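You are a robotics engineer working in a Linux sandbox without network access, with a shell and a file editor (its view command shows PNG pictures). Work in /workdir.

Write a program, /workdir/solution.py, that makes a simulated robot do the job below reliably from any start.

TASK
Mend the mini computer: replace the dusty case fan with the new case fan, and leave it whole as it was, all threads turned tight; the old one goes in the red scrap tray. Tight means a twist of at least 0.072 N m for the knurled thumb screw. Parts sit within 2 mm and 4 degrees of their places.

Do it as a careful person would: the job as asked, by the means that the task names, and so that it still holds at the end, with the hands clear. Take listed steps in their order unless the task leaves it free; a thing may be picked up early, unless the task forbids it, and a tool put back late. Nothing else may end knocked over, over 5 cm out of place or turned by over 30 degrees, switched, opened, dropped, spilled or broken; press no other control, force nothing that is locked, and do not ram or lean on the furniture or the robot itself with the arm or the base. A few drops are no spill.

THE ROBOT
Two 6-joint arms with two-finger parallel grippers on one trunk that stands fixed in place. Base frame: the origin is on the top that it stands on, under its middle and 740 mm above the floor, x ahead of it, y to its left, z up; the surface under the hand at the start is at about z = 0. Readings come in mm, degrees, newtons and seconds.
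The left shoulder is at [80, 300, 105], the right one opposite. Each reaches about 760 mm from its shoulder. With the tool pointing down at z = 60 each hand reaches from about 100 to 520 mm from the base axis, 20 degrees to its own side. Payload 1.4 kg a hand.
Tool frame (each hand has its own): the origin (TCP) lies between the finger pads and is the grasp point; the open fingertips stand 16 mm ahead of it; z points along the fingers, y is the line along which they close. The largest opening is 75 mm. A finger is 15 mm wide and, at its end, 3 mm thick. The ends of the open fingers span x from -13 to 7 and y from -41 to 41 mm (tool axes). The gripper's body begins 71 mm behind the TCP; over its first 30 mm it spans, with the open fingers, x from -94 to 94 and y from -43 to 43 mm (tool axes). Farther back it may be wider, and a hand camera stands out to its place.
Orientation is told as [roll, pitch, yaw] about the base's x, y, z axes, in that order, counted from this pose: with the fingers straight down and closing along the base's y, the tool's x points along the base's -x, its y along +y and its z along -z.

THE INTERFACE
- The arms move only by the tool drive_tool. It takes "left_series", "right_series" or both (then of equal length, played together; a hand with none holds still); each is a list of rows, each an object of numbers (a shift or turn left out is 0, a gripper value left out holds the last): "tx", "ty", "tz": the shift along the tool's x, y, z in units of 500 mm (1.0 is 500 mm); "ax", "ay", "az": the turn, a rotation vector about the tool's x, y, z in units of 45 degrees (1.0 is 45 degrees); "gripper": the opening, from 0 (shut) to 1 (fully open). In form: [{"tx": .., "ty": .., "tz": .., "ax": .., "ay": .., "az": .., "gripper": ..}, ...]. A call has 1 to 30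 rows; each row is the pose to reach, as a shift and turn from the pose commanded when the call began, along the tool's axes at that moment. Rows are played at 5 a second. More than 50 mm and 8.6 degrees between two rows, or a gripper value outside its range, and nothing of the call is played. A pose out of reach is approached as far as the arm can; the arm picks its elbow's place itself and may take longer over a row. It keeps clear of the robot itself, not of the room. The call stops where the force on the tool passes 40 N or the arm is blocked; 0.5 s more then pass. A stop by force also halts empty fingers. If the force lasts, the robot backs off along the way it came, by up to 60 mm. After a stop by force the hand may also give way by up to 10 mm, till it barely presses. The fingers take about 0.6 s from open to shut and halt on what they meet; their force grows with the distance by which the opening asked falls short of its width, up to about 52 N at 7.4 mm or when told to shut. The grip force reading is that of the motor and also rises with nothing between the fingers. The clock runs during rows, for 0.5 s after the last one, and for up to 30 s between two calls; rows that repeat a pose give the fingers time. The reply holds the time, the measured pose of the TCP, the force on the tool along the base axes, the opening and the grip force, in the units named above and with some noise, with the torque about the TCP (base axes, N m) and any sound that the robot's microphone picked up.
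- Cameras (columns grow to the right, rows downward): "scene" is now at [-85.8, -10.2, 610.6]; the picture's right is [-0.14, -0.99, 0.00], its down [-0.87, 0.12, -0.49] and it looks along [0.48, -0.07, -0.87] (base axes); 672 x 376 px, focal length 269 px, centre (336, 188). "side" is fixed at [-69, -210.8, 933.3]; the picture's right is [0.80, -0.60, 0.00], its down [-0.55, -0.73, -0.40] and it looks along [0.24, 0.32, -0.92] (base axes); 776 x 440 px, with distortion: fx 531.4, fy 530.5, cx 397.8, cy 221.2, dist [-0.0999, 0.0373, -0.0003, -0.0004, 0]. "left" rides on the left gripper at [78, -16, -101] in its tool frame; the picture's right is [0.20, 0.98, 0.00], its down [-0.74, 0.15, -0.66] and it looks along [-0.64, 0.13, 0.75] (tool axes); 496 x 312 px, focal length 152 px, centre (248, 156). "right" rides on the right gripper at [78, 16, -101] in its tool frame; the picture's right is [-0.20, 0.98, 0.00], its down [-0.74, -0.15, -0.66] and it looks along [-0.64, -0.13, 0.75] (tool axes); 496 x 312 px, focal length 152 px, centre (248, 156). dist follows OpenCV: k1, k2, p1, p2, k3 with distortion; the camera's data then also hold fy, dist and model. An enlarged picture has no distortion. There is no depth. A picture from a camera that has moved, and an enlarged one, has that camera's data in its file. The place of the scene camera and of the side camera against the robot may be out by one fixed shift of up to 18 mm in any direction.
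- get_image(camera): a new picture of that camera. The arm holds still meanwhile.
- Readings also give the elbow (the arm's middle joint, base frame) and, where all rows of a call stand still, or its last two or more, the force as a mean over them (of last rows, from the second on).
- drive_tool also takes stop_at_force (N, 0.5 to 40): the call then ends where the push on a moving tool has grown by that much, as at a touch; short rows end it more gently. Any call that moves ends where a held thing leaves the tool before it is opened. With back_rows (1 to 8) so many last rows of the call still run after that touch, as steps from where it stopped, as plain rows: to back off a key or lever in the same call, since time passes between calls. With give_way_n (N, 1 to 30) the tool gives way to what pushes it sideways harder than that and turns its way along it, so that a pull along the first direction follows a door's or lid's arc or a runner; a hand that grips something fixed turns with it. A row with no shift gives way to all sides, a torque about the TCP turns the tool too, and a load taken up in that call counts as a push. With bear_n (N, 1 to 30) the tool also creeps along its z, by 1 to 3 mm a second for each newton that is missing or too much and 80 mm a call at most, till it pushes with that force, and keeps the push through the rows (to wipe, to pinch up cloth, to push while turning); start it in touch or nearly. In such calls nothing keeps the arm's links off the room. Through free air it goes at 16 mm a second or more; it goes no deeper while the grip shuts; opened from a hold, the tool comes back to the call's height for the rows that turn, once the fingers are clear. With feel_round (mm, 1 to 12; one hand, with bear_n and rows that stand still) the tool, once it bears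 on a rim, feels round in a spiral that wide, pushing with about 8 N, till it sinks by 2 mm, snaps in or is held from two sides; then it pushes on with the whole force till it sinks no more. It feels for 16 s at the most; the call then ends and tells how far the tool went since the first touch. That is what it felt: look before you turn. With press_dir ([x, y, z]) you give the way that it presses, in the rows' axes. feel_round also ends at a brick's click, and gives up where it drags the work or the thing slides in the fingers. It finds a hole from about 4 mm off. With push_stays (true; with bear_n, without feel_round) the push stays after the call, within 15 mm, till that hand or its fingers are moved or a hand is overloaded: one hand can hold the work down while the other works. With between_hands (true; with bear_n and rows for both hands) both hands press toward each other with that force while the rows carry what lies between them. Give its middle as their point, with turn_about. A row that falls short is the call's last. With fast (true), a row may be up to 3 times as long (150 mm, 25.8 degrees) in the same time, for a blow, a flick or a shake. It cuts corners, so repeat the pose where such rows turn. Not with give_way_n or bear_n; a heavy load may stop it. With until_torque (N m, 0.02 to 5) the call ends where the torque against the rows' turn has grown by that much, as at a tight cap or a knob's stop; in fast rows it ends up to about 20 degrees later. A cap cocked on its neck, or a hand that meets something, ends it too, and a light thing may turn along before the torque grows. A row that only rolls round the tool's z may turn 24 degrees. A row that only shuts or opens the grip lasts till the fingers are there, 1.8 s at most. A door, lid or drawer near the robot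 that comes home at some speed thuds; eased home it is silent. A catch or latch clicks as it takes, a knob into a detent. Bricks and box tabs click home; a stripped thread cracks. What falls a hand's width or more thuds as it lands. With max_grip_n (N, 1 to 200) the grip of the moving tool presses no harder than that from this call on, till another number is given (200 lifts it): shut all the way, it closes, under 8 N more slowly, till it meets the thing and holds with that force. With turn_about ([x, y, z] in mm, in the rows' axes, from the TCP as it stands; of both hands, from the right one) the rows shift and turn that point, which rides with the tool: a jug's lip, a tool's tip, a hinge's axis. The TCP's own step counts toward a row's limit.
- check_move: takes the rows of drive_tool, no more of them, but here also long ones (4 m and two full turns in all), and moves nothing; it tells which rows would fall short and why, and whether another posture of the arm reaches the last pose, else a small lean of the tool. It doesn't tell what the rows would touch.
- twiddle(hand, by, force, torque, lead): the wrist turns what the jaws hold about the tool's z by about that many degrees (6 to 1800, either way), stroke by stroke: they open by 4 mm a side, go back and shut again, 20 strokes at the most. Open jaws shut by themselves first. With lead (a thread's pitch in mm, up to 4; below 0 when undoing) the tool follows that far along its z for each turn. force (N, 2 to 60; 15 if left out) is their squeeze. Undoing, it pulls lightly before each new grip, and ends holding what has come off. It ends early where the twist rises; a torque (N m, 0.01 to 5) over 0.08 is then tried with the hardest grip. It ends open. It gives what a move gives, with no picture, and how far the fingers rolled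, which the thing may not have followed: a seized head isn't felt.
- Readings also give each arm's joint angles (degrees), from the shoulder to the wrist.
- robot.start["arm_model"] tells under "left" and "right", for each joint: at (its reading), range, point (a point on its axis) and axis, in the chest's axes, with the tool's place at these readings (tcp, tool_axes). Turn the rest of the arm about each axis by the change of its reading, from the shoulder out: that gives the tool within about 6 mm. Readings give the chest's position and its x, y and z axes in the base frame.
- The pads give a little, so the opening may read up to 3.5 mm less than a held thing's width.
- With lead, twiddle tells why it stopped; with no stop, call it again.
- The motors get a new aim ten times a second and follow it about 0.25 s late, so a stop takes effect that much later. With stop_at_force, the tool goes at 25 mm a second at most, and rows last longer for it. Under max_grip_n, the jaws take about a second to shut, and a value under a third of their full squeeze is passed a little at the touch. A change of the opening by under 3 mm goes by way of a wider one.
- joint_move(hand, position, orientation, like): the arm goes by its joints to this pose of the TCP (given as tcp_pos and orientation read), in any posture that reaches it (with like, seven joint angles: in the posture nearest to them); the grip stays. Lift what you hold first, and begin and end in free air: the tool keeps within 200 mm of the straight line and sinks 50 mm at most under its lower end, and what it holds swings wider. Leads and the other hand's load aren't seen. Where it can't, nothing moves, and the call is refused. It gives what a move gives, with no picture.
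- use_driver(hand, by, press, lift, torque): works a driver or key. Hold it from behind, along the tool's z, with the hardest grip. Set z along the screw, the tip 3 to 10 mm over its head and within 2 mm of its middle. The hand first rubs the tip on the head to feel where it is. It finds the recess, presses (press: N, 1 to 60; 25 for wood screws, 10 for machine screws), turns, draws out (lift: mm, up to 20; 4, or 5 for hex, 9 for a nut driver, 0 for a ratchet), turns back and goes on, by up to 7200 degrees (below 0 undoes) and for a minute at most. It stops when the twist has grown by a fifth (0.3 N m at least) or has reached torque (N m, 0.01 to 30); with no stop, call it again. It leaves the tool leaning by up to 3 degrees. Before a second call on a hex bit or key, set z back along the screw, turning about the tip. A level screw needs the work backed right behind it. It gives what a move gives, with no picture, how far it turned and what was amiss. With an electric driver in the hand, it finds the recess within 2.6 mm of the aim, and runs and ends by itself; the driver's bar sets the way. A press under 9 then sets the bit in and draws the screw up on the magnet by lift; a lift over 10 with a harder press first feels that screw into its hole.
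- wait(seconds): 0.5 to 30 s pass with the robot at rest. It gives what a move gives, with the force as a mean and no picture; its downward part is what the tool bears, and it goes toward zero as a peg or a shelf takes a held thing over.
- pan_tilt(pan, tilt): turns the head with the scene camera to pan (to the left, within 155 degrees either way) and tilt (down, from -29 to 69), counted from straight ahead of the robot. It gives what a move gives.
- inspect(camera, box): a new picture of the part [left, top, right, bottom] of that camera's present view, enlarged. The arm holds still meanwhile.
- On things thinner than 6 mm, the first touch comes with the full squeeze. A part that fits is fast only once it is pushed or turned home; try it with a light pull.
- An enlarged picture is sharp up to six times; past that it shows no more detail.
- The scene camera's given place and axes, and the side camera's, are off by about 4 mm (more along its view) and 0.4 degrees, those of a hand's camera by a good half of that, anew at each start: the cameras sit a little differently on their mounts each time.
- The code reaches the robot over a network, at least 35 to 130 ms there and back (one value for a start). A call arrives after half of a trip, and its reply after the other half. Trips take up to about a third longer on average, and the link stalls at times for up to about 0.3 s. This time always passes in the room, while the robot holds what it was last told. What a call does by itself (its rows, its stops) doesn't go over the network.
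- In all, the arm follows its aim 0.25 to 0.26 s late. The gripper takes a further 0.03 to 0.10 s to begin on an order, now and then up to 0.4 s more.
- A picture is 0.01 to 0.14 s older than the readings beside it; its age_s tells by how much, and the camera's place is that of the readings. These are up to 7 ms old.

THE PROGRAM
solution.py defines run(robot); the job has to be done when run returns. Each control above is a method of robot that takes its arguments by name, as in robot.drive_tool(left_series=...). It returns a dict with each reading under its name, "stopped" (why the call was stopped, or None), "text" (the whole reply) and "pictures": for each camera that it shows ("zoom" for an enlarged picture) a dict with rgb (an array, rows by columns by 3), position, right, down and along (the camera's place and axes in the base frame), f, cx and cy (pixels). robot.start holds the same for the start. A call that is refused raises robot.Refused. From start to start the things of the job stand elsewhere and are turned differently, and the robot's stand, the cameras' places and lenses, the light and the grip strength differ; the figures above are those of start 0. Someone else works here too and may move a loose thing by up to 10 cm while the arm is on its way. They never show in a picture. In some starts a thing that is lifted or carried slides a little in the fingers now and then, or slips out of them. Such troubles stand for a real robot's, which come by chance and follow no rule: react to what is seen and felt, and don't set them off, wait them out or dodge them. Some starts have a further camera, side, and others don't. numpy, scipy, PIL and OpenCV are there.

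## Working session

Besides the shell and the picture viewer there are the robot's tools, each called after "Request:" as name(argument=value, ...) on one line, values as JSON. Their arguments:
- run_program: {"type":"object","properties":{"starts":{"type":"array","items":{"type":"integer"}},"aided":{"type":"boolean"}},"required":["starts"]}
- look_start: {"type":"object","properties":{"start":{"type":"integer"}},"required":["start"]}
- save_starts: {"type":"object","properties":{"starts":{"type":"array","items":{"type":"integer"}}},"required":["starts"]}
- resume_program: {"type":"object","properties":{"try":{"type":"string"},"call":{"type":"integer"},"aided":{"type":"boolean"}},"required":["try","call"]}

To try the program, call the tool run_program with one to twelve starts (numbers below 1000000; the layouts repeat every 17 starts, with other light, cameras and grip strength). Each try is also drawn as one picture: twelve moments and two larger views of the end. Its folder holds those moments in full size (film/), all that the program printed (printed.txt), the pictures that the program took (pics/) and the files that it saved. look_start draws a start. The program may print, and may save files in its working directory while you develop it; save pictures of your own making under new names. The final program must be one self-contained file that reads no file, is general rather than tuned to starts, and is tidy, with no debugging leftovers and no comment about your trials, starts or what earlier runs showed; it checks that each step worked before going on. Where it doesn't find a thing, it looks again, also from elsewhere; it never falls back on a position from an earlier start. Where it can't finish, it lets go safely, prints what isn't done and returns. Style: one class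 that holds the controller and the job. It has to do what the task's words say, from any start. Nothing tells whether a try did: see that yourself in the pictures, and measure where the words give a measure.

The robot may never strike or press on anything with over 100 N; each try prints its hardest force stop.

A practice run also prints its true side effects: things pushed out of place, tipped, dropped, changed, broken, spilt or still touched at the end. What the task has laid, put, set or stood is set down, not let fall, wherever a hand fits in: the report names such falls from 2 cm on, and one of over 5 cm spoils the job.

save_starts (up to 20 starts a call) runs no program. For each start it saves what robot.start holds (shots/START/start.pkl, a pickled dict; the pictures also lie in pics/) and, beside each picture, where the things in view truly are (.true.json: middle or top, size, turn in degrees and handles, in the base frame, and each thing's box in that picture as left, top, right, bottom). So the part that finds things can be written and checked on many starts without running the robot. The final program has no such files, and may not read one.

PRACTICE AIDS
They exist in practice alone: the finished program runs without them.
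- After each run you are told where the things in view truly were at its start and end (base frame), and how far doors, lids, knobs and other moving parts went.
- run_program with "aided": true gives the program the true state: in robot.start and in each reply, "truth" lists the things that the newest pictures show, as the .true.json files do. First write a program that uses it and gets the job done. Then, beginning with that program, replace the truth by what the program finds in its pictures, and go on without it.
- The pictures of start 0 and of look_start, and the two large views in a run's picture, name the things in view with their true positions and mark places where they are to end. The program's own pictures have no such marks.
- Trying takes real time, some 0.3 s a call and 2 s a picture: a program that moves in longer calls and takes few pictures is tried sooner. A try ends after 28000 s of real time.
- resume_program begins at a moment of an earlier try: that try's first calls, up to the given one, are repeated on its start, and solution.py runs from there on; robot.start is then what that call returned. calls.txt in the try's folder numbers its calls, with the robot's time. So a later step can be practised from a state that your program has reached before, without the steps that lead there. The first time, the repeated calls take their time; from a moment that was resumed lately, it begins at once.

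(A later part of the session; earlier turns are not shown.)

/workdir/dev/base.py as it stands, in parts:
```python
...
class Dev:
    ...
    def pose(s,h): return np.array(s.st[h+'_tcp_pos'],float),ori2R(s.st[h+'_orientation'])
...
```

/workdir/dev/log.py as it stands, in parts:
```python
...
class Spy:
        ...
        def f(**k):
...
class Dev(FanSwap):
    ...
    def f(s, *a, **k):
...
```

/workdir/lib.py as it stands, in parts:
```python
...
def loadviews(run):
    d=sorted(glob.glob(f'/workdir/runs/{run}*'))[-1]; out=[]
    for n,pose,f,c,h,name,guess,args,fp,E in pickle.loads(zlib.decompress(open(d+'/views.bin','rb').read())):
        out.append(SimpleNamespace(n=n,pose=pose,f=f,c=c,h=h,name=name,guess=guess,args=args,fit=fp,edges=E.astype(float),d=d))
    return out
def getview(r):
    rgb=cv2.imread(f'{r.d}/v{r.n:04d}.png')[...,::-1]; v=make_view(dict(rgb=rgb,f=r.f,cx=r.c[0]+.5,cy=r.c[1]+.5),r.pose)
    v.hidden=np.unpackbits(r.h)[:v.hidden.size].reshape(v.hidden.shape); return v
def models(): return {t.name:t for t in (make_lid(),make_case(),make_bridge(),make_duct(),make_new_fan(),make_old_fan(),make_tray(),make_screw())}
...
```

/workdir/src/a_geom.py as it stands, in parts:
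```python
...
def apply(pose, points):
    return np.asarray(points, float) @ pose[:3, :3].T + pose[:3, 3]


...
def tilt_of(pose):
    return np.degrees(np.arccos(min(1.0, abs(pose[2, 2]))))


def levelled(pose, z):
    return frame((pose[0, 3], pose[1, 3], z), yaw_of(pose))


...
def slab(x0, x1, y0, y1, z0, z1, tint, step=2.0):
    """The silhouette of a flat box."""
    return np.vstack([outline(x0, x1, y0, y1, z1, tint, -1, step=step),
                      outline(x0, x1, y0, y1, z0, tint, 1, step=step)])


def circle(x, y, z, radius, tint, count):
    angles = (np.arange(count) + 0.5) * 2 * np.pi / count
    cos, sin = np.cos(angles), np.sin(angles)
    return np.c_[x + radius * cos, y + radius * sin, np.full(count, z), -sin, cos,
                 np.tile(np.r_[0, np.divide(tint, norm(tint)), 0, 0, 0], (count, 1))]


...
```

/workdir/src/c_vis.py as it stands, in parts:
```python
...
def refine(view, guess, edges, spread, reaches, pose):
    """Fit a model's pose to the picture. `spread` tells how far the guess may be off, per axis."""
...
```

View /workdir/pics/m.png

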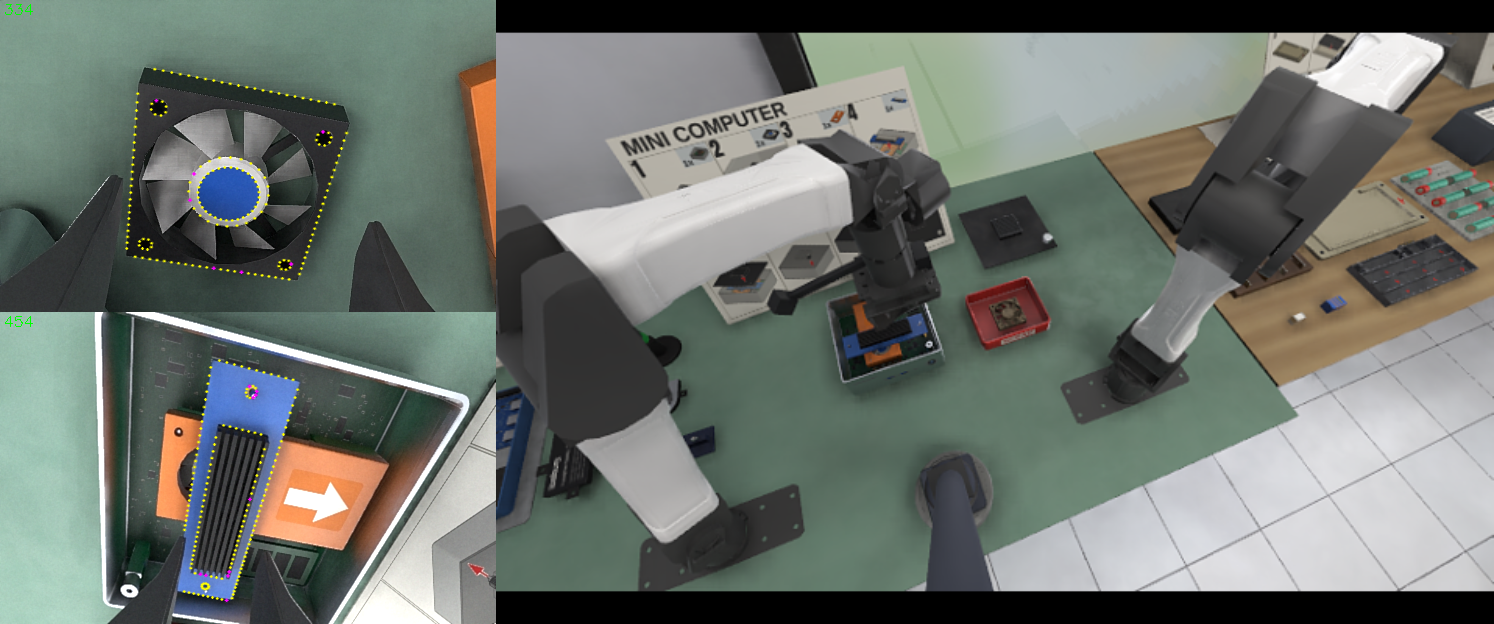

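```bash
cd /workdir && sed -i 's#^d=.*#d=/workdir/runs/$1; [ -d $d ] || d=$(ls -d /workdir/runs/$1* | tail -1)#' L && sed -i "s#d=sorted(glob.glob(f'/workdir/runs/{run}\*'))\[-1\]#d=sorted(glob.glob(f'/workdir/runs/{run}*'))[0]#" lib.py; for s in 1 4 6 8; do grep -o "bridg\[2[45][^;]*" runs/021_start$s/log.txt | uniq | tr -d ' ' | tr '\n' ' ' | cut -c1-330; echo; done; ./L 021_start14 24 43 | grep "learn\|fit" | cut -c1-125; ./L 021_start1 | grep -v learn | awk '/misfit/{printf "%s:%s ", $1,$5}' | cut -c1-500; echo;  V=1 ./L 021_start1 | awk '$3=="."' | sed -E 's/\{[^}]*\}//' | awk '{split(substr($6,2),p,","); if(p[1]>340 && p[2]>-330) printf "%s%s%s ", $1,$4,$6}' | cut -c1-400; ./L 021_start1 | grep -m1 plan
```

```text
bridg[253,29,59]y-90 bridg[253,31,49]y-90 bridg[254,31,60]y-89 bridg[253,30,49]y-90 bridg[253,28,58]y-90t5 bridg[253,30,49]y-90 bridg[254,28,58]y-90t3 bridg[253,31,49]y-90 bridg[253,29,60]y-90 bridg[253,30,49]y-90 bridg[255,28,60]y-90 bridg[253,31,49]y-90 

bridg[254,29,60]y-90 bridg[253,30,49]y-90 bridg[254,29,61]y-90t1 bridg[253,30,49]y-90 bridg[253,30,59]y-90 bridg[253,30,49]y-90 bridg[253,30,59]y-90t1 bridg[253,30,49]y-90 bridg[254,30,59]y-90t1 bridg[252,30,49]y-90 

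bridg[251,-21,59]y-90t1 bridg[253,-21,49]y-90 bridg[254,-19,60]y-90t1 bridg[253,-21,49]y-90 

bridg[253,80,61]y-90t2 bridg[253,80,49]y-90 bridg[254,79,60]y-90t5 bridg[252,80,49]y-90 bridg[253,80,61]y-90 bridg[253,80,49]y-90 bridg[253,80,60]y-90t4 bridg[253,80,49]y-90 bridg[253,80,60]y-90 bridg[253,80,49]y-90 bridg[253,79,61]y-90t5 bridg[253,79,49]y-90 

 24 56 fit 24 left lid r42 share 0.73 hits 304/648 (213.3,-39.6,62.9 y-3.0 t3.9) d [7.8 -16.5 10.6 -3.7 -1.7 -2.8] 0.3s
 24 56 learn [-0.49 0.89 1.07 1.76 -0.15 2.12] [209.39 -24.16 -0.29]
 26 62 fit 26 left lid r12 share 0.90 hits 370/648 (209.1,-26.8,55.8 y-0.3 t0.7) d [-0.2 -2.7 3.6 -0.5 -0.2 0.] 0.2s
 26 62 learn [0.09 0.78 1.81 1.62 -0.47 2.88] [203.73 -24.44 -0.16]
 29 71 fit 29 left lid r12 share 0.99 hits 397/648 (203.5,-23.9,48.6 y0.0 t0.4) d [-0.2 0.8 -4.2 0.1 0.3 0.2] 0.2s
 29 71 learn [0.17 0.7 1.53 1.9 -0.7 2.92] [202.36 -24.74 -0.11]
 31 76 fit 31 left lid r12 share 0.89 hits 352/648 (203.2,-24.5,52.0 y-0.4 t1.0) d [0.8 0.2 1.5 0. 0.3 -0.3] 0.2s
 31 76 learn [0.07 0.67 1.56 1.86 -0.52 2.88] [203.91 -24.18 -0.13]
 36 92 fit 36 right lid r30 share 0.91 hits 374/648 (224.2,-33.6,53.3 y1.8 t3.1) d [19.7 -9.6 1.2 -2.6 0.4 2.1] 0.2s
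 36 92 learn [2.66 -1.31 1.6 -2.32 -0.78 3.7] [209.72 -21.56 0.66]
 38 97 fit 38 right lid r12 share 0.98 hits 398/648 (208.2,-17.4,53.1 y0.9 t1.5) d [-2.1 3.9 0.6 0.2 0.5 0.1] 0.1s
 38 97 learn [2.24 -1.67 2.09 -3.43 -0.16 2.84] [214.03 -18.79 1.26]
 41 106 fit 41 right lid r12 share 0.98 hits 402/648 (216.0,-21.1,53.4 y1.4 t0.2) d [2.4 -2.8 1.3 0.2 -0.1 0.] 0.2s
 41 106 learn [2.1 -0.84 1.32 -3.51 -0.22 2.34] [217.04 -16.56 1.67]
 43 111 fit 43 right lid r12 share 0.95 hits 366/648 (218.2,-17.1,51.0 y1.7 t0.4) d [0.7 -0.3 -1.7 -0.2 0.1 -0.] 0.2s
 43 111 learn [2.06 -0.83 1.22 -3.56 -0.23 2.16] [217.92 -16.19 1.81]
346:[0.95,3.56,0.72] 357:[1.30,2.67,1.01] 383:[0.83,3.00,0.66] 397:[1.35,2.78,0.75] 414:[0.82,2.71,0.97] 449:[1.65,2.22,0.79] 468:[1.54,19.11,4.71] 528:[0.97,4.11,0.78] 545:[1.00,3.25,0.95] 584:[0.89,3.00,0.72] 604:[1.03,3.27,0.88] 618:[0.87,2.91,0.92] 647:[1.69,2.67,1.15] 662:[0.71,18.95,3.03] 720:[1.60,3.41,0.94] 734:[1.14,3.20,0.91] 766:[0.87,2.88,0.84] 777:[1.41,2.50,0.78] 795:[1.75,19.61,1.73] 813:[1.16,2.13,0.70] 826:[1.13,18.39,2.35] 887:[1.22,3.59,0.79] 898:[1.05,2.89,0.80] 921:[0.80,2.7

1l[398.8,296.7,172.4] 2l[398.8,296.7,172.5] 7r[399.3,-295.4,171.2] 8r[399.2,-295.4,171.2] 176r[424.4,-239.7,103.5] 177r[424.4,-240.7,62.4] 179r[424.2,-239.1,57.0] 180r[424.7,-240.3,50.8] 181r[425.0,-240.5,44.3] 182r[424.1,-240.5,38.8] 183r[424.0,-239.6,33.7] 184r[424.2,-240.8,29.5] 185r[424.0,-240.0,28.1] 186r[424.4,-240.8,29.5] 187r[423.5,-240.4,27.1] 188r[422.0,-240.0,78.1] 
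 159 402 plan -> [right,(0.0,0.0,28.0 y-0.0 t0.0),(408.0,-248.0,0.0 y-0.0 t0.0)]
```

```bash
cd /workdir && ./L 021_start6 592 600 | grep "lid" | cut -c1-135 | head -5; cat > t1.py <<'EOF'
from lib import *
for s in ('020_start2','020_start7','020_start11','021_start1','021_start4','021_start6','021_start8'):
    R=loadviews(s); L={}
    for a,b in list(zip(R,R[1:]))+list(zip(R[1:],R)):
        if b.name=='computer' and a.name in('new fan',) and a.pose[2,3]<400 and abs(b.n-a.n)==1:
            it=models()[a.name]; T=inv(b.fit@it.seat)@a.fit; c=apply(inv(b.fit@it.seat),a.pose[:3,3])
            if T[2,3]<6: L.setdefault((int(round(c[0]/80)),int(round(c[1]/80)),c[2]>160),[]).append(np.r_[T[:3,3],c[2]])
    for k,v in L.items(): print(s,k[:2],len(v),np.mean(v,0).round(1),np.round(v[-1],1))
R=[r for s in ('019_start3','021_start8','021_start4') for r in loadviews(s) if r.name=='drive bridge' and r.args[0]<20 and r.n<470 and (abs(r.fit[2,3]-42)<2.5 or r.fit[2,3]<4) and r.n not in range(405,425)][::2]; V=[getview(r) for r in R]
def E(p,z0): return np.vstack([slab(-p[0],p[0],-p[1],p[1],z0,3.4,(-0.5,0,1),step=3),slab(-p[2],p[2],-p[3],p[3],p[4],p[5],(0,0,-1),step=3)]+[circle(0,y,3.4,2.3,(0.3,0,-1),10) for y in (-56,56)])
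def fits(p,t): return [max((refine(v,levelled(r.fit,r.fit[2,3]),E(p,z0),(3,3,3,t,t,2),(3,2,2),levelled(r.fit,r.fit[2,3])) for z0 in (3.4,p[6])),key=lambda f:f.hits) for r,v in zip(R,V)]
score=lambda p: np.mean([f.share for f in fits(p,.1)])
p=np.array([19.1,64.1,12,40.2,3.4,13.4,1.4]); best=score(p)
for st in (.4,.2,.1):
    for i in range(7):
        for sg in (1,-1):
            while True:
                q=p.copy(); q[i]+=sg*st; s=score(q)
                if s>best+1e-4: p,best=q,s
                else: break
print(p,best); F=fits(p,1.2); print(np.array([(f.share,tilt_of(f.pose)) for f in F]).T.round(2))
EOF
python3 t1.py
```

```text
 593 966 fit 593 scene lid r9 share 0.52 hits 235/648 (326.5,-409.9,-4.5 y-0.2 t0.7) d [3.5 -3.2 -2.5 0.9 -0.8 -0.2] 0.2s
 594 966 fit 594 scene lid r24 share 0.53 hits 238/648 (327.4,-410.5,-5.5 y-0.2 t0.5) d [4.3 -3.8 -3.5 0.9 -1.2 -0.2] 0.2s
 594 966 SEARCH lid [0,20,40,58] 
 595 966 fit 595 scene lid r300 share 0.53 hits 241/648 (277.1,-12.3,17.5 y0.4 t0.8) d [37.1 267.7 17.5 0.4 0.8 0.4] 4.3s
 595 966 fit 595 scene lid r300 share 0.53 hits 241/648 (277.1,-12.3,17.5 y90.4 t0.8) d [37.1 -292.3 17.5 0.9 0.3 90.4] 4.4s
020_start2 (0, 1) 34 [  0.3   0.8   2.3 120.6] [  0.3   0.5   2.2 117.1]
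020_start7 (0, 1) 1 [ -0.2  -1.3  -1.5 122.1] [ -0.2  -1.3  -1.5 122.1]
020_start7 (0, 1) 1 [ -0.1   0.6   1.3 175.2] [ -0.1   0.6   1.3 175.2]
020_start11 (-1, 0) 1 [ -0.3  -0.3   0.  118.7] [ -0.3  -0.3   0.  118.7]
020_start11 (-1, 0) 1 [ -0.7   0.    1.2 169.7] [ -0.7   0.    1.2 169.7]
021_start1 (0, 1) 28 [  0.6   0.9   3.2 118.8] [ -0.2   1.5   1.  152.1]
021_start4 (0, 1) 1 [  0.9   0.4   1.6 118. ] [  0.9   0.4   1.6 118. ]
021_start4 (0, 1) 1 [  0.5   0.3  -0.2 167.2] [  0.5   0.3  -0.2 167.2]
021_start6 (-1, 0) 1 [  0.7  -0.2  -0.4 118.8] [  0.7  -0.2  -0.4 118.8]
021_start6 (-1, 0) 1 [  0.3  -0.1   0.1 167.6] [  0.3  -0.1   0.1 167.6]
021_start8 (0, 1) 1 [  0.2   1.2   2.3 125.2] [  0.2   1.2   2.3 125.2]
021_start8 (0, 1) 1 [ -0.4   1.    1.1 174.6] [ -0.4   1.    1.1 174.6]
[19.1 64.2 11.4 40.7  2.8 10.6 -0.4] 0.8612306479871781
[[0.89 0.9  0.94 0.78 0.82 0.91 0.92 0.89 0.82 0.9  0.9  0.89 0.88 0.87 0.88 0.84 0.91 0.87]
 [0.05 2.21 0.66 0.74 2.35 2.72 1.91 1.57 0.29 0.27 1.66 1.31 0.12 2.32 1.06 1.03 0.11 0.24]]
```

```bash
cd /workdir && wc -l src/*.py && cat src/a_geom.py src/b_models.py
```

```text
  123 src/a_geom.py
  116 src/b_models.py
  142 src/c_vis.py
  101 src/d_arm.py
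  593 src/e_job.py
 1075 total
"""Replace the case fan of the mini computer.

The thumb screw is undone and rides in its hole while the lid is set aside. The drive bridge and the
air duct follow, the dusty fan goes to the scrap tray, and everything is built up again over the new fan.
The arm's readings are only a first guess: every grasp and every fit is steered by matching edge models
of the things to the hand camera's pictures. Lengths are in mm, angles in degrees, poses are 4 x 4 matrices.
"""
from types import SimpleNamespace

import cv2
import numpy as np
from numpy.linalg import inv, norm


# ---------------------------------------------------------------- poses

def rotation(vector):
    return cv2.Rodrigues(np.radians(np.asarray(vector, float)))[0]


def frame(position=(0, 0, 0), yaw=0.0, axes=None):
    pose = np.eye(4)
    pose[:3, :3] = rotation((0, 0, yaw)) if axes is None else axes
    pose[:3, 3] = position
    return pose


def squared(axes):
    """The rotation matrix nearest to rounded axes."""
    u, _, vt = np.linalg.svd(np.asarray(axes, float))
    return u @ vt


def apply(pose, points):
    return np.asarray(points, float) @ pose[:3, :3].T + pose[:3, 3]


def moved(pose, step, pivot=None):
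    """The pose shifted by step[:3] and turned by the rotation vector step[3:] about the pivot (base axes)."""
    pivot = pose[:3, 3] if pivot is None else pivot
    turn = rotation(step[3:])
    return frame(pivot + step[:3] - turn @ pivot, axes=turn) @ pose


def gap(pose, goal):
    """The step that moved() needs to bring the pose to the goal."""
    turn = cv2.Rodrigues(goal[:3, :3] @ pose[:3, :3].T)[0].ravel()
    return np.r_[goal[:3, 3] - pose[:3, 3], np.degrees(turn)]


def raised(pose, height):
    return frame((0, 0, height)) @ pose


def at_height(pose, z):
    return raised(pose, z - pose[2, 3])


def yaw_of(pose):
    """Heading of a thing, or of a hand, from its y axis."""
    return np.degrees(np.arctan2(-pose[0, 1], pose[1, 1]))


def tilt_of(pose):
    return np.degrees(np.arccos(min(1.0, abs(pose[2, 2]))))


def levelled(pose, z):
    return frame((pose[0, 3], pose[1, 3], z), yaw_of(pose))


def wrapped(angle, period=360.0):
    return (angle + period / 2) % period - period / 2


DOWN = frame(axes=np.diag([-1.0, 1.0, -1.0]))


def hand_pose(position, yaw):
    return frame(position, yaw) @ DOWN


# ---------------------------------------------------------------- edge models
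# An edge point is a row of 12 numbers: its place, the direction along the edge (seen from above, the
# face lies to the left), the colour weights that are higher on the face than beside it, and a direction
# from which the camera has to look for the edge to show (zeros: from anywhere).

def edge(start, end, tint, facing=(0, 0, 0), step=2.0):
    start, end = np.array(start, float), np.array(end, float)
    length = norm(end - start)
    count = max(2, int(length / step))
    places = start + np.outer((np.arange(count) + 0.5) / count, end - start)
    return np.c_[places, np.tile(np.r_[(end - start) / length, np.divide(tint, norm(tint)), facing], (count, 1))]


def outline(x0, x1, y0, y1, z, tint, side=0, trim=1.5, step=2.0):
    """A level rectangle; side 1 keeps the edges on the camera's side only, side -1 the others."""
    corners = np.array([(x0, y0, z), (x1, y0, z), (x1, y1, z), (x0, y1, z)], float)
    edges = []
    for start, end in zip(corners, np.roll(corners, -1, axis=0)):
        along = (end - start) / norm(end - start)
        outward = np.array([along[1], -along[0], 0])
        edges.append(edge(start + trim * along, end - trim * along, tint, side * outward, step))
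    return np.vstack(edges)


def slab(x0, x1, y0, y1, z0, z1, tint, step=2.0):
    """The silhouette of a flat box."""
    return np.vstack([outline(x0, x1, y0, y1, z1, tint, -1, step=step),
                      outline(x0, x1, y0, y1, z0, tint, 1, step=step)])


def circle(x, y, z, radius, tint, count):
    angles = (np.arange(count) + 0.5) * 2 * np.pi / count
    cos, sin = np.cos(angles), np.sin(angles)
    return np.c_[x + radius * cos, y + radius * sin, np.full(count, z), -sin, cos,
                 np.tile(np.r_[0, np.divide(tint, norm(tint)), 0, 0, 0], (count, 1))]


def corners_of(x0, x1, y0, y1, z0, z1):
    return np.array([(x, y, z) for x in (x0, x1) for y in (y0, y1) for z in (z0, z1)], float)


# ---------------------------------------------------------------- the things
# Each thing has its origin in the middle of its underside. The case's x points away from its ports.

BRIGHT, DARK = (1, 1, 1), (-1, -1, -1)
SCREW_AT = (-59.0, -59.0)      # the thumb screw's axis in the case and in the lid
THREAD, PITCH = 4.1, 0.7       # how far it rises till it is free, and how far in one turn


def thing(name, size, symmetry, looks, details=(), seat=None, entry=0, width=0, grip_z=0, grip_yaws=()):
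    """`looks` are its edges against different grounds, `details` sharpen a fit that is nearly right.

    `seat` is its place in the case, and pins or a lip guide it over the last `entry` mm down to there.
    """
    return SimpleNamespace(name=name, size=np.array(size, float), symmetry=symmetry, details=list(details),
                           looks=[np.vstack(look) for look in looks], seat=seat and frame(seat), entry=entry,
                           width=width, grips=[hand_pose((0, 0, grip_z), yaw) for yaw in grip_yaws], pose=None)


def make_case():
    edges = [circle(*SCREW_AT, 58, 5.1, BRIGHT, 24)]
    for radius, tint in ((6.2, (1, 0, 1)), (3.85, (-1, 0, -1))):
        corners = circle(0, 0, 58, radius, tint, 12)
        corners[:, :2] += 68.8 * np.sign(corners[:, :2])
        edges += [corners, outline(*(68.8 + radius) * np.array([-1, 1, -1, 1]), 58, tint, trim=radius, step=3)]
    return thing("computer", (150, 150, 58), 360, [edges], [circle(*SCREW_AT, 58, 1.66, DARK, 12)], seat=(0, 0, 0))


def make_lid():
    vents = [circle(5.27 * (i - 3.5), 5.27 * (j - 3.5), 20.4, 1.6, DARK, 4) for i in range(8) for j in range(8)]
    return thing("lid", (150, 150, 8), 360, [[slab(-75, 75, -75, 75, 6, 8, (-0.3, -1, -0.3), step=3)]], vents,
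                 seat=(0, 0, 52), entry=8, width=48, grip_z=28, grip_yaws=(0, 90, 180, 270))


def make_screw():
    return thing("thumb screw", (16.5, 16.5, 25), 0, [[circle(0, 0, 23.8, 8.2, BRIGHT, 48)]], seat=(*SCREW_AT, 50),
                 entry=8, width=16, grip_z=32, grip_yaws=range(0, 360, 30))


def make_bridge():
    cooler = [outline(-12, 12, -40.4, 40.4, 3.4, (0, 0, -1), 1, step=3),
              outline(-11.3, 11.3, -40, 40, 13, (0, 0, -1), -1, step=3)]
    looks = [cooler + [slab(-19.2, 19.2, -64.1, 64.1, z, 3.4, (-0.5, 0, 1), step=3)] for z in (3.4, 1.5)]
    holes = [circle(0, y, 3.4, 2.3, (0.3, 0, -1), 10) for y in (-56, 56)]
    return thing("drive bridge", (38, 128, 13.5), 180, looks, holes,
                 seat=(-12, 0, 42.5), entry=8, width=24, grip_z=22.5, grip_yaws=(90, 270))


def make_duct():
    arrow = [(11.6, -4.8), (31.5, -4.8), (31.5, -12.6), (48.1, 0), (31.5, 12.6), (31.5, 4.8), (11.6, 4.8)]
    edges = [outline(-57.2, 57.2, -27, 27, 10, (1, 0, 0), step=3), circle(-30.2, 0, 10, 17.7, (-1, 0, 0), 40)]
    edges += [edge((*a, 10), (*b, 10), (0, 0.5, 1), step=3) for a, b in zip(arrow, arrow[1:] + arrow[:1])]
    holes = [circle(-30.2 + d, -d, 10, 2.0, (-1, 0, 0), 10) for d in (-20, 20)]
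    return thing("air duct", (115, 54, 10), 360, [edges], holes,
                 seat=(8.2, 12, 30), entry=8, width=54, grip_z=19.5, grip_yaws=(0, 180))


def make_fan(name, looks):
    holes = [circle(x, y, 10, 1.8, DARK, 8) for x in (-20, 20) for y in (-20, 20)]
    return thing(name, (50, 50, 10), 90, looks, holes,
                 seat=(-22, 12, 20), entry=18, width=50, grip_z=19.5, grip_yaws=(0, 90, 180, 270))


def make_old_fan():
    wheel = [circle(0, 0, 10, 23, DARK, 40), circle(0, 0, 9.2, 10.45, BRIGHT, 24)]
    return make_fan("dusty fan", [wheel + [outline(-25, 25, -25, 25, 10, (0, 1, 0.3))],
                                  wheel + [slab(-25, 25, -25, 25, 0, 10, (-1, -0.3, -0.7))]])


def make_new_fan():
    hub = [circle(0, 0, 9.9, 8, (-1, -0.3, 0.3), 32), circle(0, 0, 9.2, 10.45, BRIGHT, 24)]
    return make_fan("new fan", [hub + [slab(-25, 25, -25, 25, 0, 10, DARK)],
                                hub + [outline(-25, 25, -25, 25, 10, (1, -0.5, 1))]])


def make_tray():
    edges = [outline(-49, 49, -59, 59, z, (1, -0.6, 0), side, trim=9, step=3) for z, side in ((29.4, -1), (1, 1))]
    return thing("scrap tray", (100, 120, 30), 180, [edges])


def finger_edges(opening):
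    """The outline of the open fingers as the hand's camera sees it, in the tool frame."""
    inner = [(-29.3, 0, -15.8), (-17.9, 0, 0.64), (-5.46, 0, 14.2), (5.5, 0, 14.2)]
    tip = [(5.56, 1.2, 14.2), (5.56, 2.2, 14.2)]
    outer = [(5.23, 3.3, 11.7), (5.16, 7.71, -12.32), (5.34, 16.43, -33.8)]
    edges = []
    for side in (1, -1):
        for line, step in ((inner, 1.5), (tip, 0.25), (outer, 1.5)):
            line = ((np.array(line) + (0, opening / 2, 0)) * (1, side, 1))[::-side]
            edges += [edge(a, b, DARK, step=step) for a, b in zip(line, line[1:])]
    return np.vstack(edges)


def finger_hulls(opening):
    """Convex bodies that cover the fingers and the gripper, in the tool frame."""
    sections = [(15, -6, 3.5), (-12, -27, 8), (-70, -67, 33)]
    hulls = [corners_of(-94, 30, -70, 70, -100, -71)]
    for side in (1, -1):
        rings = [[(x, side * (opening / 2 + y), z) for x in (back, 6) for y in (0, thick)] for z, back, thick in sections]
        hulls += [np.array(a + b) for a, b in zip(rings, rings[1:])]
    return hulls


def hull_of(item, pose, margin=0.0):
    x, y = item.size[:2] / 2 + margin
    return apply(pose, corners_of(-x, x, -y, y, 0, item.size[2]))


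def alike(item, pose):
    """The poses that cannot be told from this one."""
    return [pose @ frame(yaw=yaw) for yaw in range(0, 360, item.symmetry or 30)]


def nearest(poses, other):
    return min(poses, key=lambda pose: norm(gap(pose, other)))
```

```bash
cd /workdir && cat src/c_vis.py src/d_arm.py
```

```text
# ---------------------------------------------------------------- pictures

def make_view(picture, pose=None):
    """A picture with its camera; `hidden` marks the pixels where something stands in the way."""
    if pose is None:
        pose = frame(picture["position"], axes=squared(np.c_[picture["right"], picture["down"], picture["along"]]))
    rgb = np.asarray(picture["rgb"])
    smooth = cv2.GaussianBlur(16 * np.sqrt(rgb.astype(np.float32) + 8), (0, 0), 0.9)
    return SimpleNamespace(rgb=rgb, smooth=smooth, pose=pose, f=picture["f"],
                           centre=np.array([picture["cx"], picture["cy"]]) - 0.5,
                           hidden=np.zeros(rgb.shape[:2], np.uint8))


def project(view, points):
    local = (np.asarray(points, float) - view.pose[:3, 3]) @ view.pose[:3, :3]
    return view.centre + view.f * local[..., :2] / np.maximum(local[..., 2:], 1.0)


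def behind(view, hulls, margin=2):
    """The same view with these convex bodies (lists of corners) marked as standing in the way."""
    hidden = view.hidden.copy()
    for hull in hulls:
        polygon = cv2.convexHull(np.clip(project(view, hull), -9000, 9000).round().astype(np.int32))
        cv2.fillConvexPoly(hidden, polygon, 1)
        cv2.polylines(hidden, [polygon], True, 1, 2 * margin)
    return SimpleNamespace(**{**vars(view), "hidden": hidden})


def in_sight(view, pixels):
    rows, columns = view.hidden.shape
    u, v = np.rint(pixels[..., 0]).astype(int), np.rint(pixels[..., 1]).astype(int)
    inside = (u > 2) & (u < columns - 3) & (v > 2) & (v < rows - 3)
    return inside & (view.hidden[np.clip(v, 0, rows - 1), np.clip(u, 0, columns - 1)] == 0)


def facing(view, pose, edges):
    eye = apply(inv(pose), view.pose[:3, 3])
    return edges[((eye - edges[:, :3]) * edges[:, 9:]).sum(axis=1) >= 0]


def in_picture(view, pose, edges):
    """Pixels of the edge points, and the unit steps across the edges toward their faces."""
    pixels = project(view, apply(pose, edges[:, :3]))
    along = project(view, apply(pose, edges[:, :3] + 0.1 * edges[:, 3:6])) - pixels
    along /= norm(along, axis=1, keepdims=True) + 1e-9
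    return pixels, np.c_[along[:, 1], -along[:, 0]]


def match_edges(view, pose, edges, reach):
    """For each edge point in sight, the best step of the right colour within `reach` pixels across it."""
    edges = facing(view, pose, edges)
    pixels, across = in_picture(view, pose, edges)
    seen = in_sight(view, pixels)
    edges, pixels, across = edges[seen], pixels[seen], across[seen]
    if not len(edges):
        return edges[:, :3], pixels, across, np.zeros(0)
    offsets = np.arange(-reach - 4, reach + 5.0)
    profile = 0
    for aside in (-1.5, 0, 1.5):
        at = (pixels + aside * across[:, ::-1] * (1, -1))[:, None] + across[:, None] * offsets[:, None]
        colours = cv2.remap(view.smooth, at.astype(np.float32), None, cv2.INTER_LINEAR,
                            borderMode=cv2.BORDER_REPLICATE)
        profile = profile + np.einsum("ijk,ik->ij", colours, edges[:, 6:9]) / 3
    slope = (profile[:, 2:] - profile[:, :-2]) / 2
    before, here, after = slope[:, 2:-4], slope[:, 3:-3], slope[:, 4:-2]
    sharp = here - np.maximum(np.maximum(slope[:, :-6], slope[:, 6:]), 0)    # the slope of a shadow does not count
    offsets = offsets[4:-4]
    merit = np.sqrt(np.clip(sharp, 0, 20)) * (here > before) * (here >= after) * np.exp(-0.7 * (offsets / reach) ** 2)
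    best = np.arange(len(edges)), merit.argmax(axis=1)
    bend = np.minimum(before[best] - 2 * here[best] + after[best], -1e-6)
    found = offsets[best[1]] + np.clip(0.5 * (before[best] - after[best]) / bend, -0.5, 0.5)
    strength = np.clip((sharp[best] - 0.5) / 2, 0, 1) * (merit[best] > 0)
    return edges[:, :3], pixels + across * found[:, None], across, strength


def refine(view, guess, edges, spread, reaches, pose):
    """Fit a model's pose to the picture. `spread` tells how far the guess may be off, per axis."""
    stiffness = 1 / np.square(np.asarray(spread, float))
    for reach in reaches:
        places, pixels, across, strength = match_edges(view, pose, edges, reach)
        for _ in range(3):
            points = apply(pose, places)
            local = (points - view.pose[:3, 3]) @ view.pose[:3, :3]
            depth = np.maximum(local[:, 2:], 1.0)
            pull = view.f / depth * np.c_[across, -(across * local[:, :2] / depth).sum(axis=1)] @ view.pose[:3, :3].T
            slopes = np.c_[pull, np.radians(np.cross(points - pose[:3, 3], pull))]
            misses = ((project(view, points) - pixels) * across).sum(axis=1)
            weights = strength / (1 + (misses / (0.45 * reach)) ** 2) ** 2
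            normal = slopes.T @ (slopes * weights[:, None]) + np.diag(stiffness)
            pose = moved(pose, -np.linalg.solve(normal, slopes.T @ (weights * misses) + stiffness * gap(guess, pose)))
    hits = float((strength * np.exp(-0.5 * misses ** 2)).sum())
    least = (0.25 if spread[0] < 20 else 0.6) * len(facing(view, pose, edges))    # a wide search has to see more
    return SimpleNamespace(pose=pose, edges=edges, hits=hits, doubt=inv(normal), share=hits / max(len(misses), least))


def sweep(view, guess, edges, radius, turns, cell, count):
    """The most promising poses among shifts and turns of the guess within its own plane."""
    edges = edges[::max(1, len(edges) // 110)]
    shifts = int(radius / cell) + 1
    margin = int(norm(edges[:, :2], axis=1).max() / cell) + 3
    x, y = cell * (np.indices((2 * (shifts + margin) + 1,) * 2) - shifts - margin)
    scale = view.f / norm(guess[:3, 3] - view.pose[:3, 3])
    blurred = cv2.GaussianBlur(view.smooth, (0, 0), max(0.3, 0.35 * cell * scale))
    plans = {}
    for z, *tint in np.unique(edges[:, [2, 6, 7, 8]], axis=0):
        pixels = project(view, apply(guess, np.dstack([x, y, np.full(x.shape, z)])))
        plan = cv2.remap(blurred, pixels.astype(np.float32), None, cv2.INTER_LINEAR) @ np.float32(tint)
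        plans[(z, *tint)] = np.where(in_sight(view, pixels), plan, np.float32("nan"))
    size = 2 * shifts + 1
    scores = np.zeros((len(turns), size, size), np.float32)
    for score, turn in zip(scores, turns):
        for row in facing(view, guess @ frame(yaw=turn), edges):
            inward = np.array([-row[4], row[3], 0]) * cell
            (a, b, _), (c, d, _) = np.rint(apply(frame(yaw=turn), row[:3] + [inward, -inward]) / cell).astype(int) + margin
            plan = plans[tuple(row[[2, 6, 7, 8]])]
            score += np.nan_to_num(np.clip(plan[a:a + size, b:b + size] - plan[c:c + size, d:d + size], -8, 25))
    poses = []
    for _ in range(count):
        k, i, j = np.unravel_index(scores.argmax(), scores.shape)
        poses.append(guess @ frame((cell * (i - shifts), cell * (j - shifts), 0), turns[k]))
        scores[max(0, k - 2):k + 3, max(0, i - 2):i + 3, max(0, j - 2):j + 3] = -np.inf
    return poses


def find(view, item, guess, radius, turn, height, tilt):
    """The best fit of a thing about a guess that may be off by this much sideways, in yaw, in height and in tilt."""
    cell = float(np.clip(radius / 8, 1.5, 3.0))
    turn = min(turn, item.symmetry / 2)
    turns = np.linspace(-turn, turn, 2 * int(np.radians(turn) * item.size.max() / (4 * cell)) + 3)
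    spread = (radius, radius, height, tilt, tilt, turn + 0.1)
    wide = int(np.clip((cell + height / 2) * view.f / norm(guess[:3, 3] - view.pose[:3, 3]) + 2, 4, 16))
    fits = []
    for edges in item.looks:
        starts = [guess] + [pose for z in (0, -1.5 * height, 1.5 * height)
                            for pose in sweep(view, raised(guess, z), edges, radius, turns, cell, 1 if radius < 10 else 4)]
        roughs = sorted((refine(view, guess, edges, spread, (wide, (wide + 3) // 2, 3, 2), start) for start in starts),
                        key=lambda fit: -fit.hits)
        for rough in roughs[:3] + [refine(view, guess, edges, spread, (2,), guess)]:
            fits.append(refine(view, guess, np.vstack([edges] + item.details), spread, (3, 2, 2), rough.pose))
    return max(fits, key=lambda fit: fit.hits)


# ---------------------------------------------------------------- the arms

JOINTS = [0, 1, 3, 4, 5, 6]    # the readings list one joint that these arms lack
FRICTION = np.array([0.06, 0.2, 0.11, 0.3, 0.44, 0.47])    # how far each motor stays behind its aim
PLAY = np.array([0.14, 0.06, 0.02, 0.06, 0.08, 0.05])      # how far each link stays behind its motor
WRIST = (-44, 0, 0)            # the last joint's axis in the tool frame


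def read_pose(readings, side):
    roll, pitch, yaw = readings[side + "_orientation"]
    axes = rotation((0, 0, yaw)) @ rotation((0, pitch, 0)) @ rotation((roll, 0, 0))
    return frame(readings[side + "_tcp_pos"], axes=axes) @ DOWN


def read_joints(readings, side):
    return np.array(readings[side + "_joint angles"], float)[JOINTS]


def make_arm(start, side):
    model = start["arm_model"][side]
    zero, limits, points, axes = (np.array(model[key], float)[JOINTS] for key in ("at", "range", "point", "axis"))
    chest = frame(start["chest position"], axes=squared(np.transpose(start["chest axes"])))
    return SimpleNamespace(side=side, outward=1 if side == "left" else -1, zero=zero, limits=limits, points=points,
                           axes=axes / norm(axes, axis=1, keepdims=True), chest=chest, base=apply(chest, points[0]),
                           tool=frame(model["tcp"], axes=squared(np.transpose(model["tool_axes"]))),
                           aim=read_pose(start, side), links=read_joints(start, side), lead=np.zeros(6),
                           mount=inv(read_pose(start, side)) @ make_view(start["pictures"][side]).pose,
                           held=None, in_hand=None)


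def chain(arm, joints):
    """The tool's pose at these joint angles, and how one degree of each joint shifts and turns it."""
    pose, points, axes = arm.chest, [], []
    for point, axis, angle in zip(arm.points, arm.axes, joints - arm.zero):
        points.append(apply(pose, point))
        axes.append(pose[:3, :3] @ axis)
        turn = rotation(axis * angle)
        pose = pose @ frame(point - turn @ point, axes=turn)
    pose = pose @ arm.tool
    return pose, np.c_[np.radians(np.cross(axes, pose[:3, 3] - points)), axes].T


def solve(arm, goal, joints):
    """The joint angles, near the given ones, that bring the tool to the goal or as close as can be."""
    for _ in range(25):
        pose, slopes = chain(arm, joints)
        step = gap(pose, goal)
        if abs(step).max() < 0.01:
            break
        change = np.linalg.solve(slopes.T @ slopes + 1e-3 * np.eye(6), slopes.T @ step)
        joints = joints + change / max(1.0, abs(change).max() / 25)
    return joints


def bearing(arm, point):
    """Distance and direction of a point from the arm's base."""
    x, y = point[:2] - arm.base[:2]
    return np.hypot(x, y), np.degrees(np.arctan2(y, x))


def around(arm, reach, direction, z, roll=0.0):
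    """A hand pose told from the arm's base."""
    return hand_pose(apply(frame((*arm.base[:2], z), direction), (reach, 0, 0)), direction + roll)


def strain(arm, pose):
    """Near 0 where the arm works at ease, past 1 toward the ends of its range."""
    reach, direction = bearing(arm, apply(pose, WRIST))
    return ((reach - 315) / 125) ** 6 + (wrapped(yaw_of(pose) - direction) / 100) ** 6 + (direction / 115) ** 6


def straight(start, goal, step, turn=6.0):
    way = gap(start, goal)
    count = int(max(norm(way[:3]) / step, norm(way[3:]) / turn)) + 1
    return [moved(start, way * (k + 1) / count) for k in range(count)]


def across_table(arm, start, goal, step):
    """A straight way that keeps off the arm's own base and turns the hand as the wrist can."""
    (near, first), (far, last) = bearing(arm, start[:3, 3]), bearing(arm, goal[:3, 3])
    rolls = wrapped(yaw_of(start) - first), wrapped(yaw_of(goal) - last)
    poses = [start]
    for share in np.linspace(0, 1, 200):
        point = start[:3, 3] + share * (goal[:3, 3] - start[:3, 3])
        reach, direction = bearing(arm, point)
        pose = around(arm, max(reach, min(near, far, 200)), direction, point[2], np.interp(share, (0, 1), rolls))
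        way = gap(poses[-1], pose)
        if norm(way[:3]) > 0.8 * step or norm(way[3:]) > 4.5:
            poses += straight(poses[-1], pose, step)
    return poses[1:] + straight(poses[-1], goal, step)


def rows_for(start, aims):
    rows, turn = [], np.zeros(3)
    for aim in aims:
        step = gap(np.eye(4), inv(start) @ aim)
        turn = step[3:] * (1 - 360 / norm(step[3:]) if norm(step[3:] - turn) > 180 else 1)
        rows.append(dict(zip(("tx", "ty", "tz", "ax", "ay", "az"), np.r_[step[:3] / 500, turn / 45].tolist())))
    return rows
```

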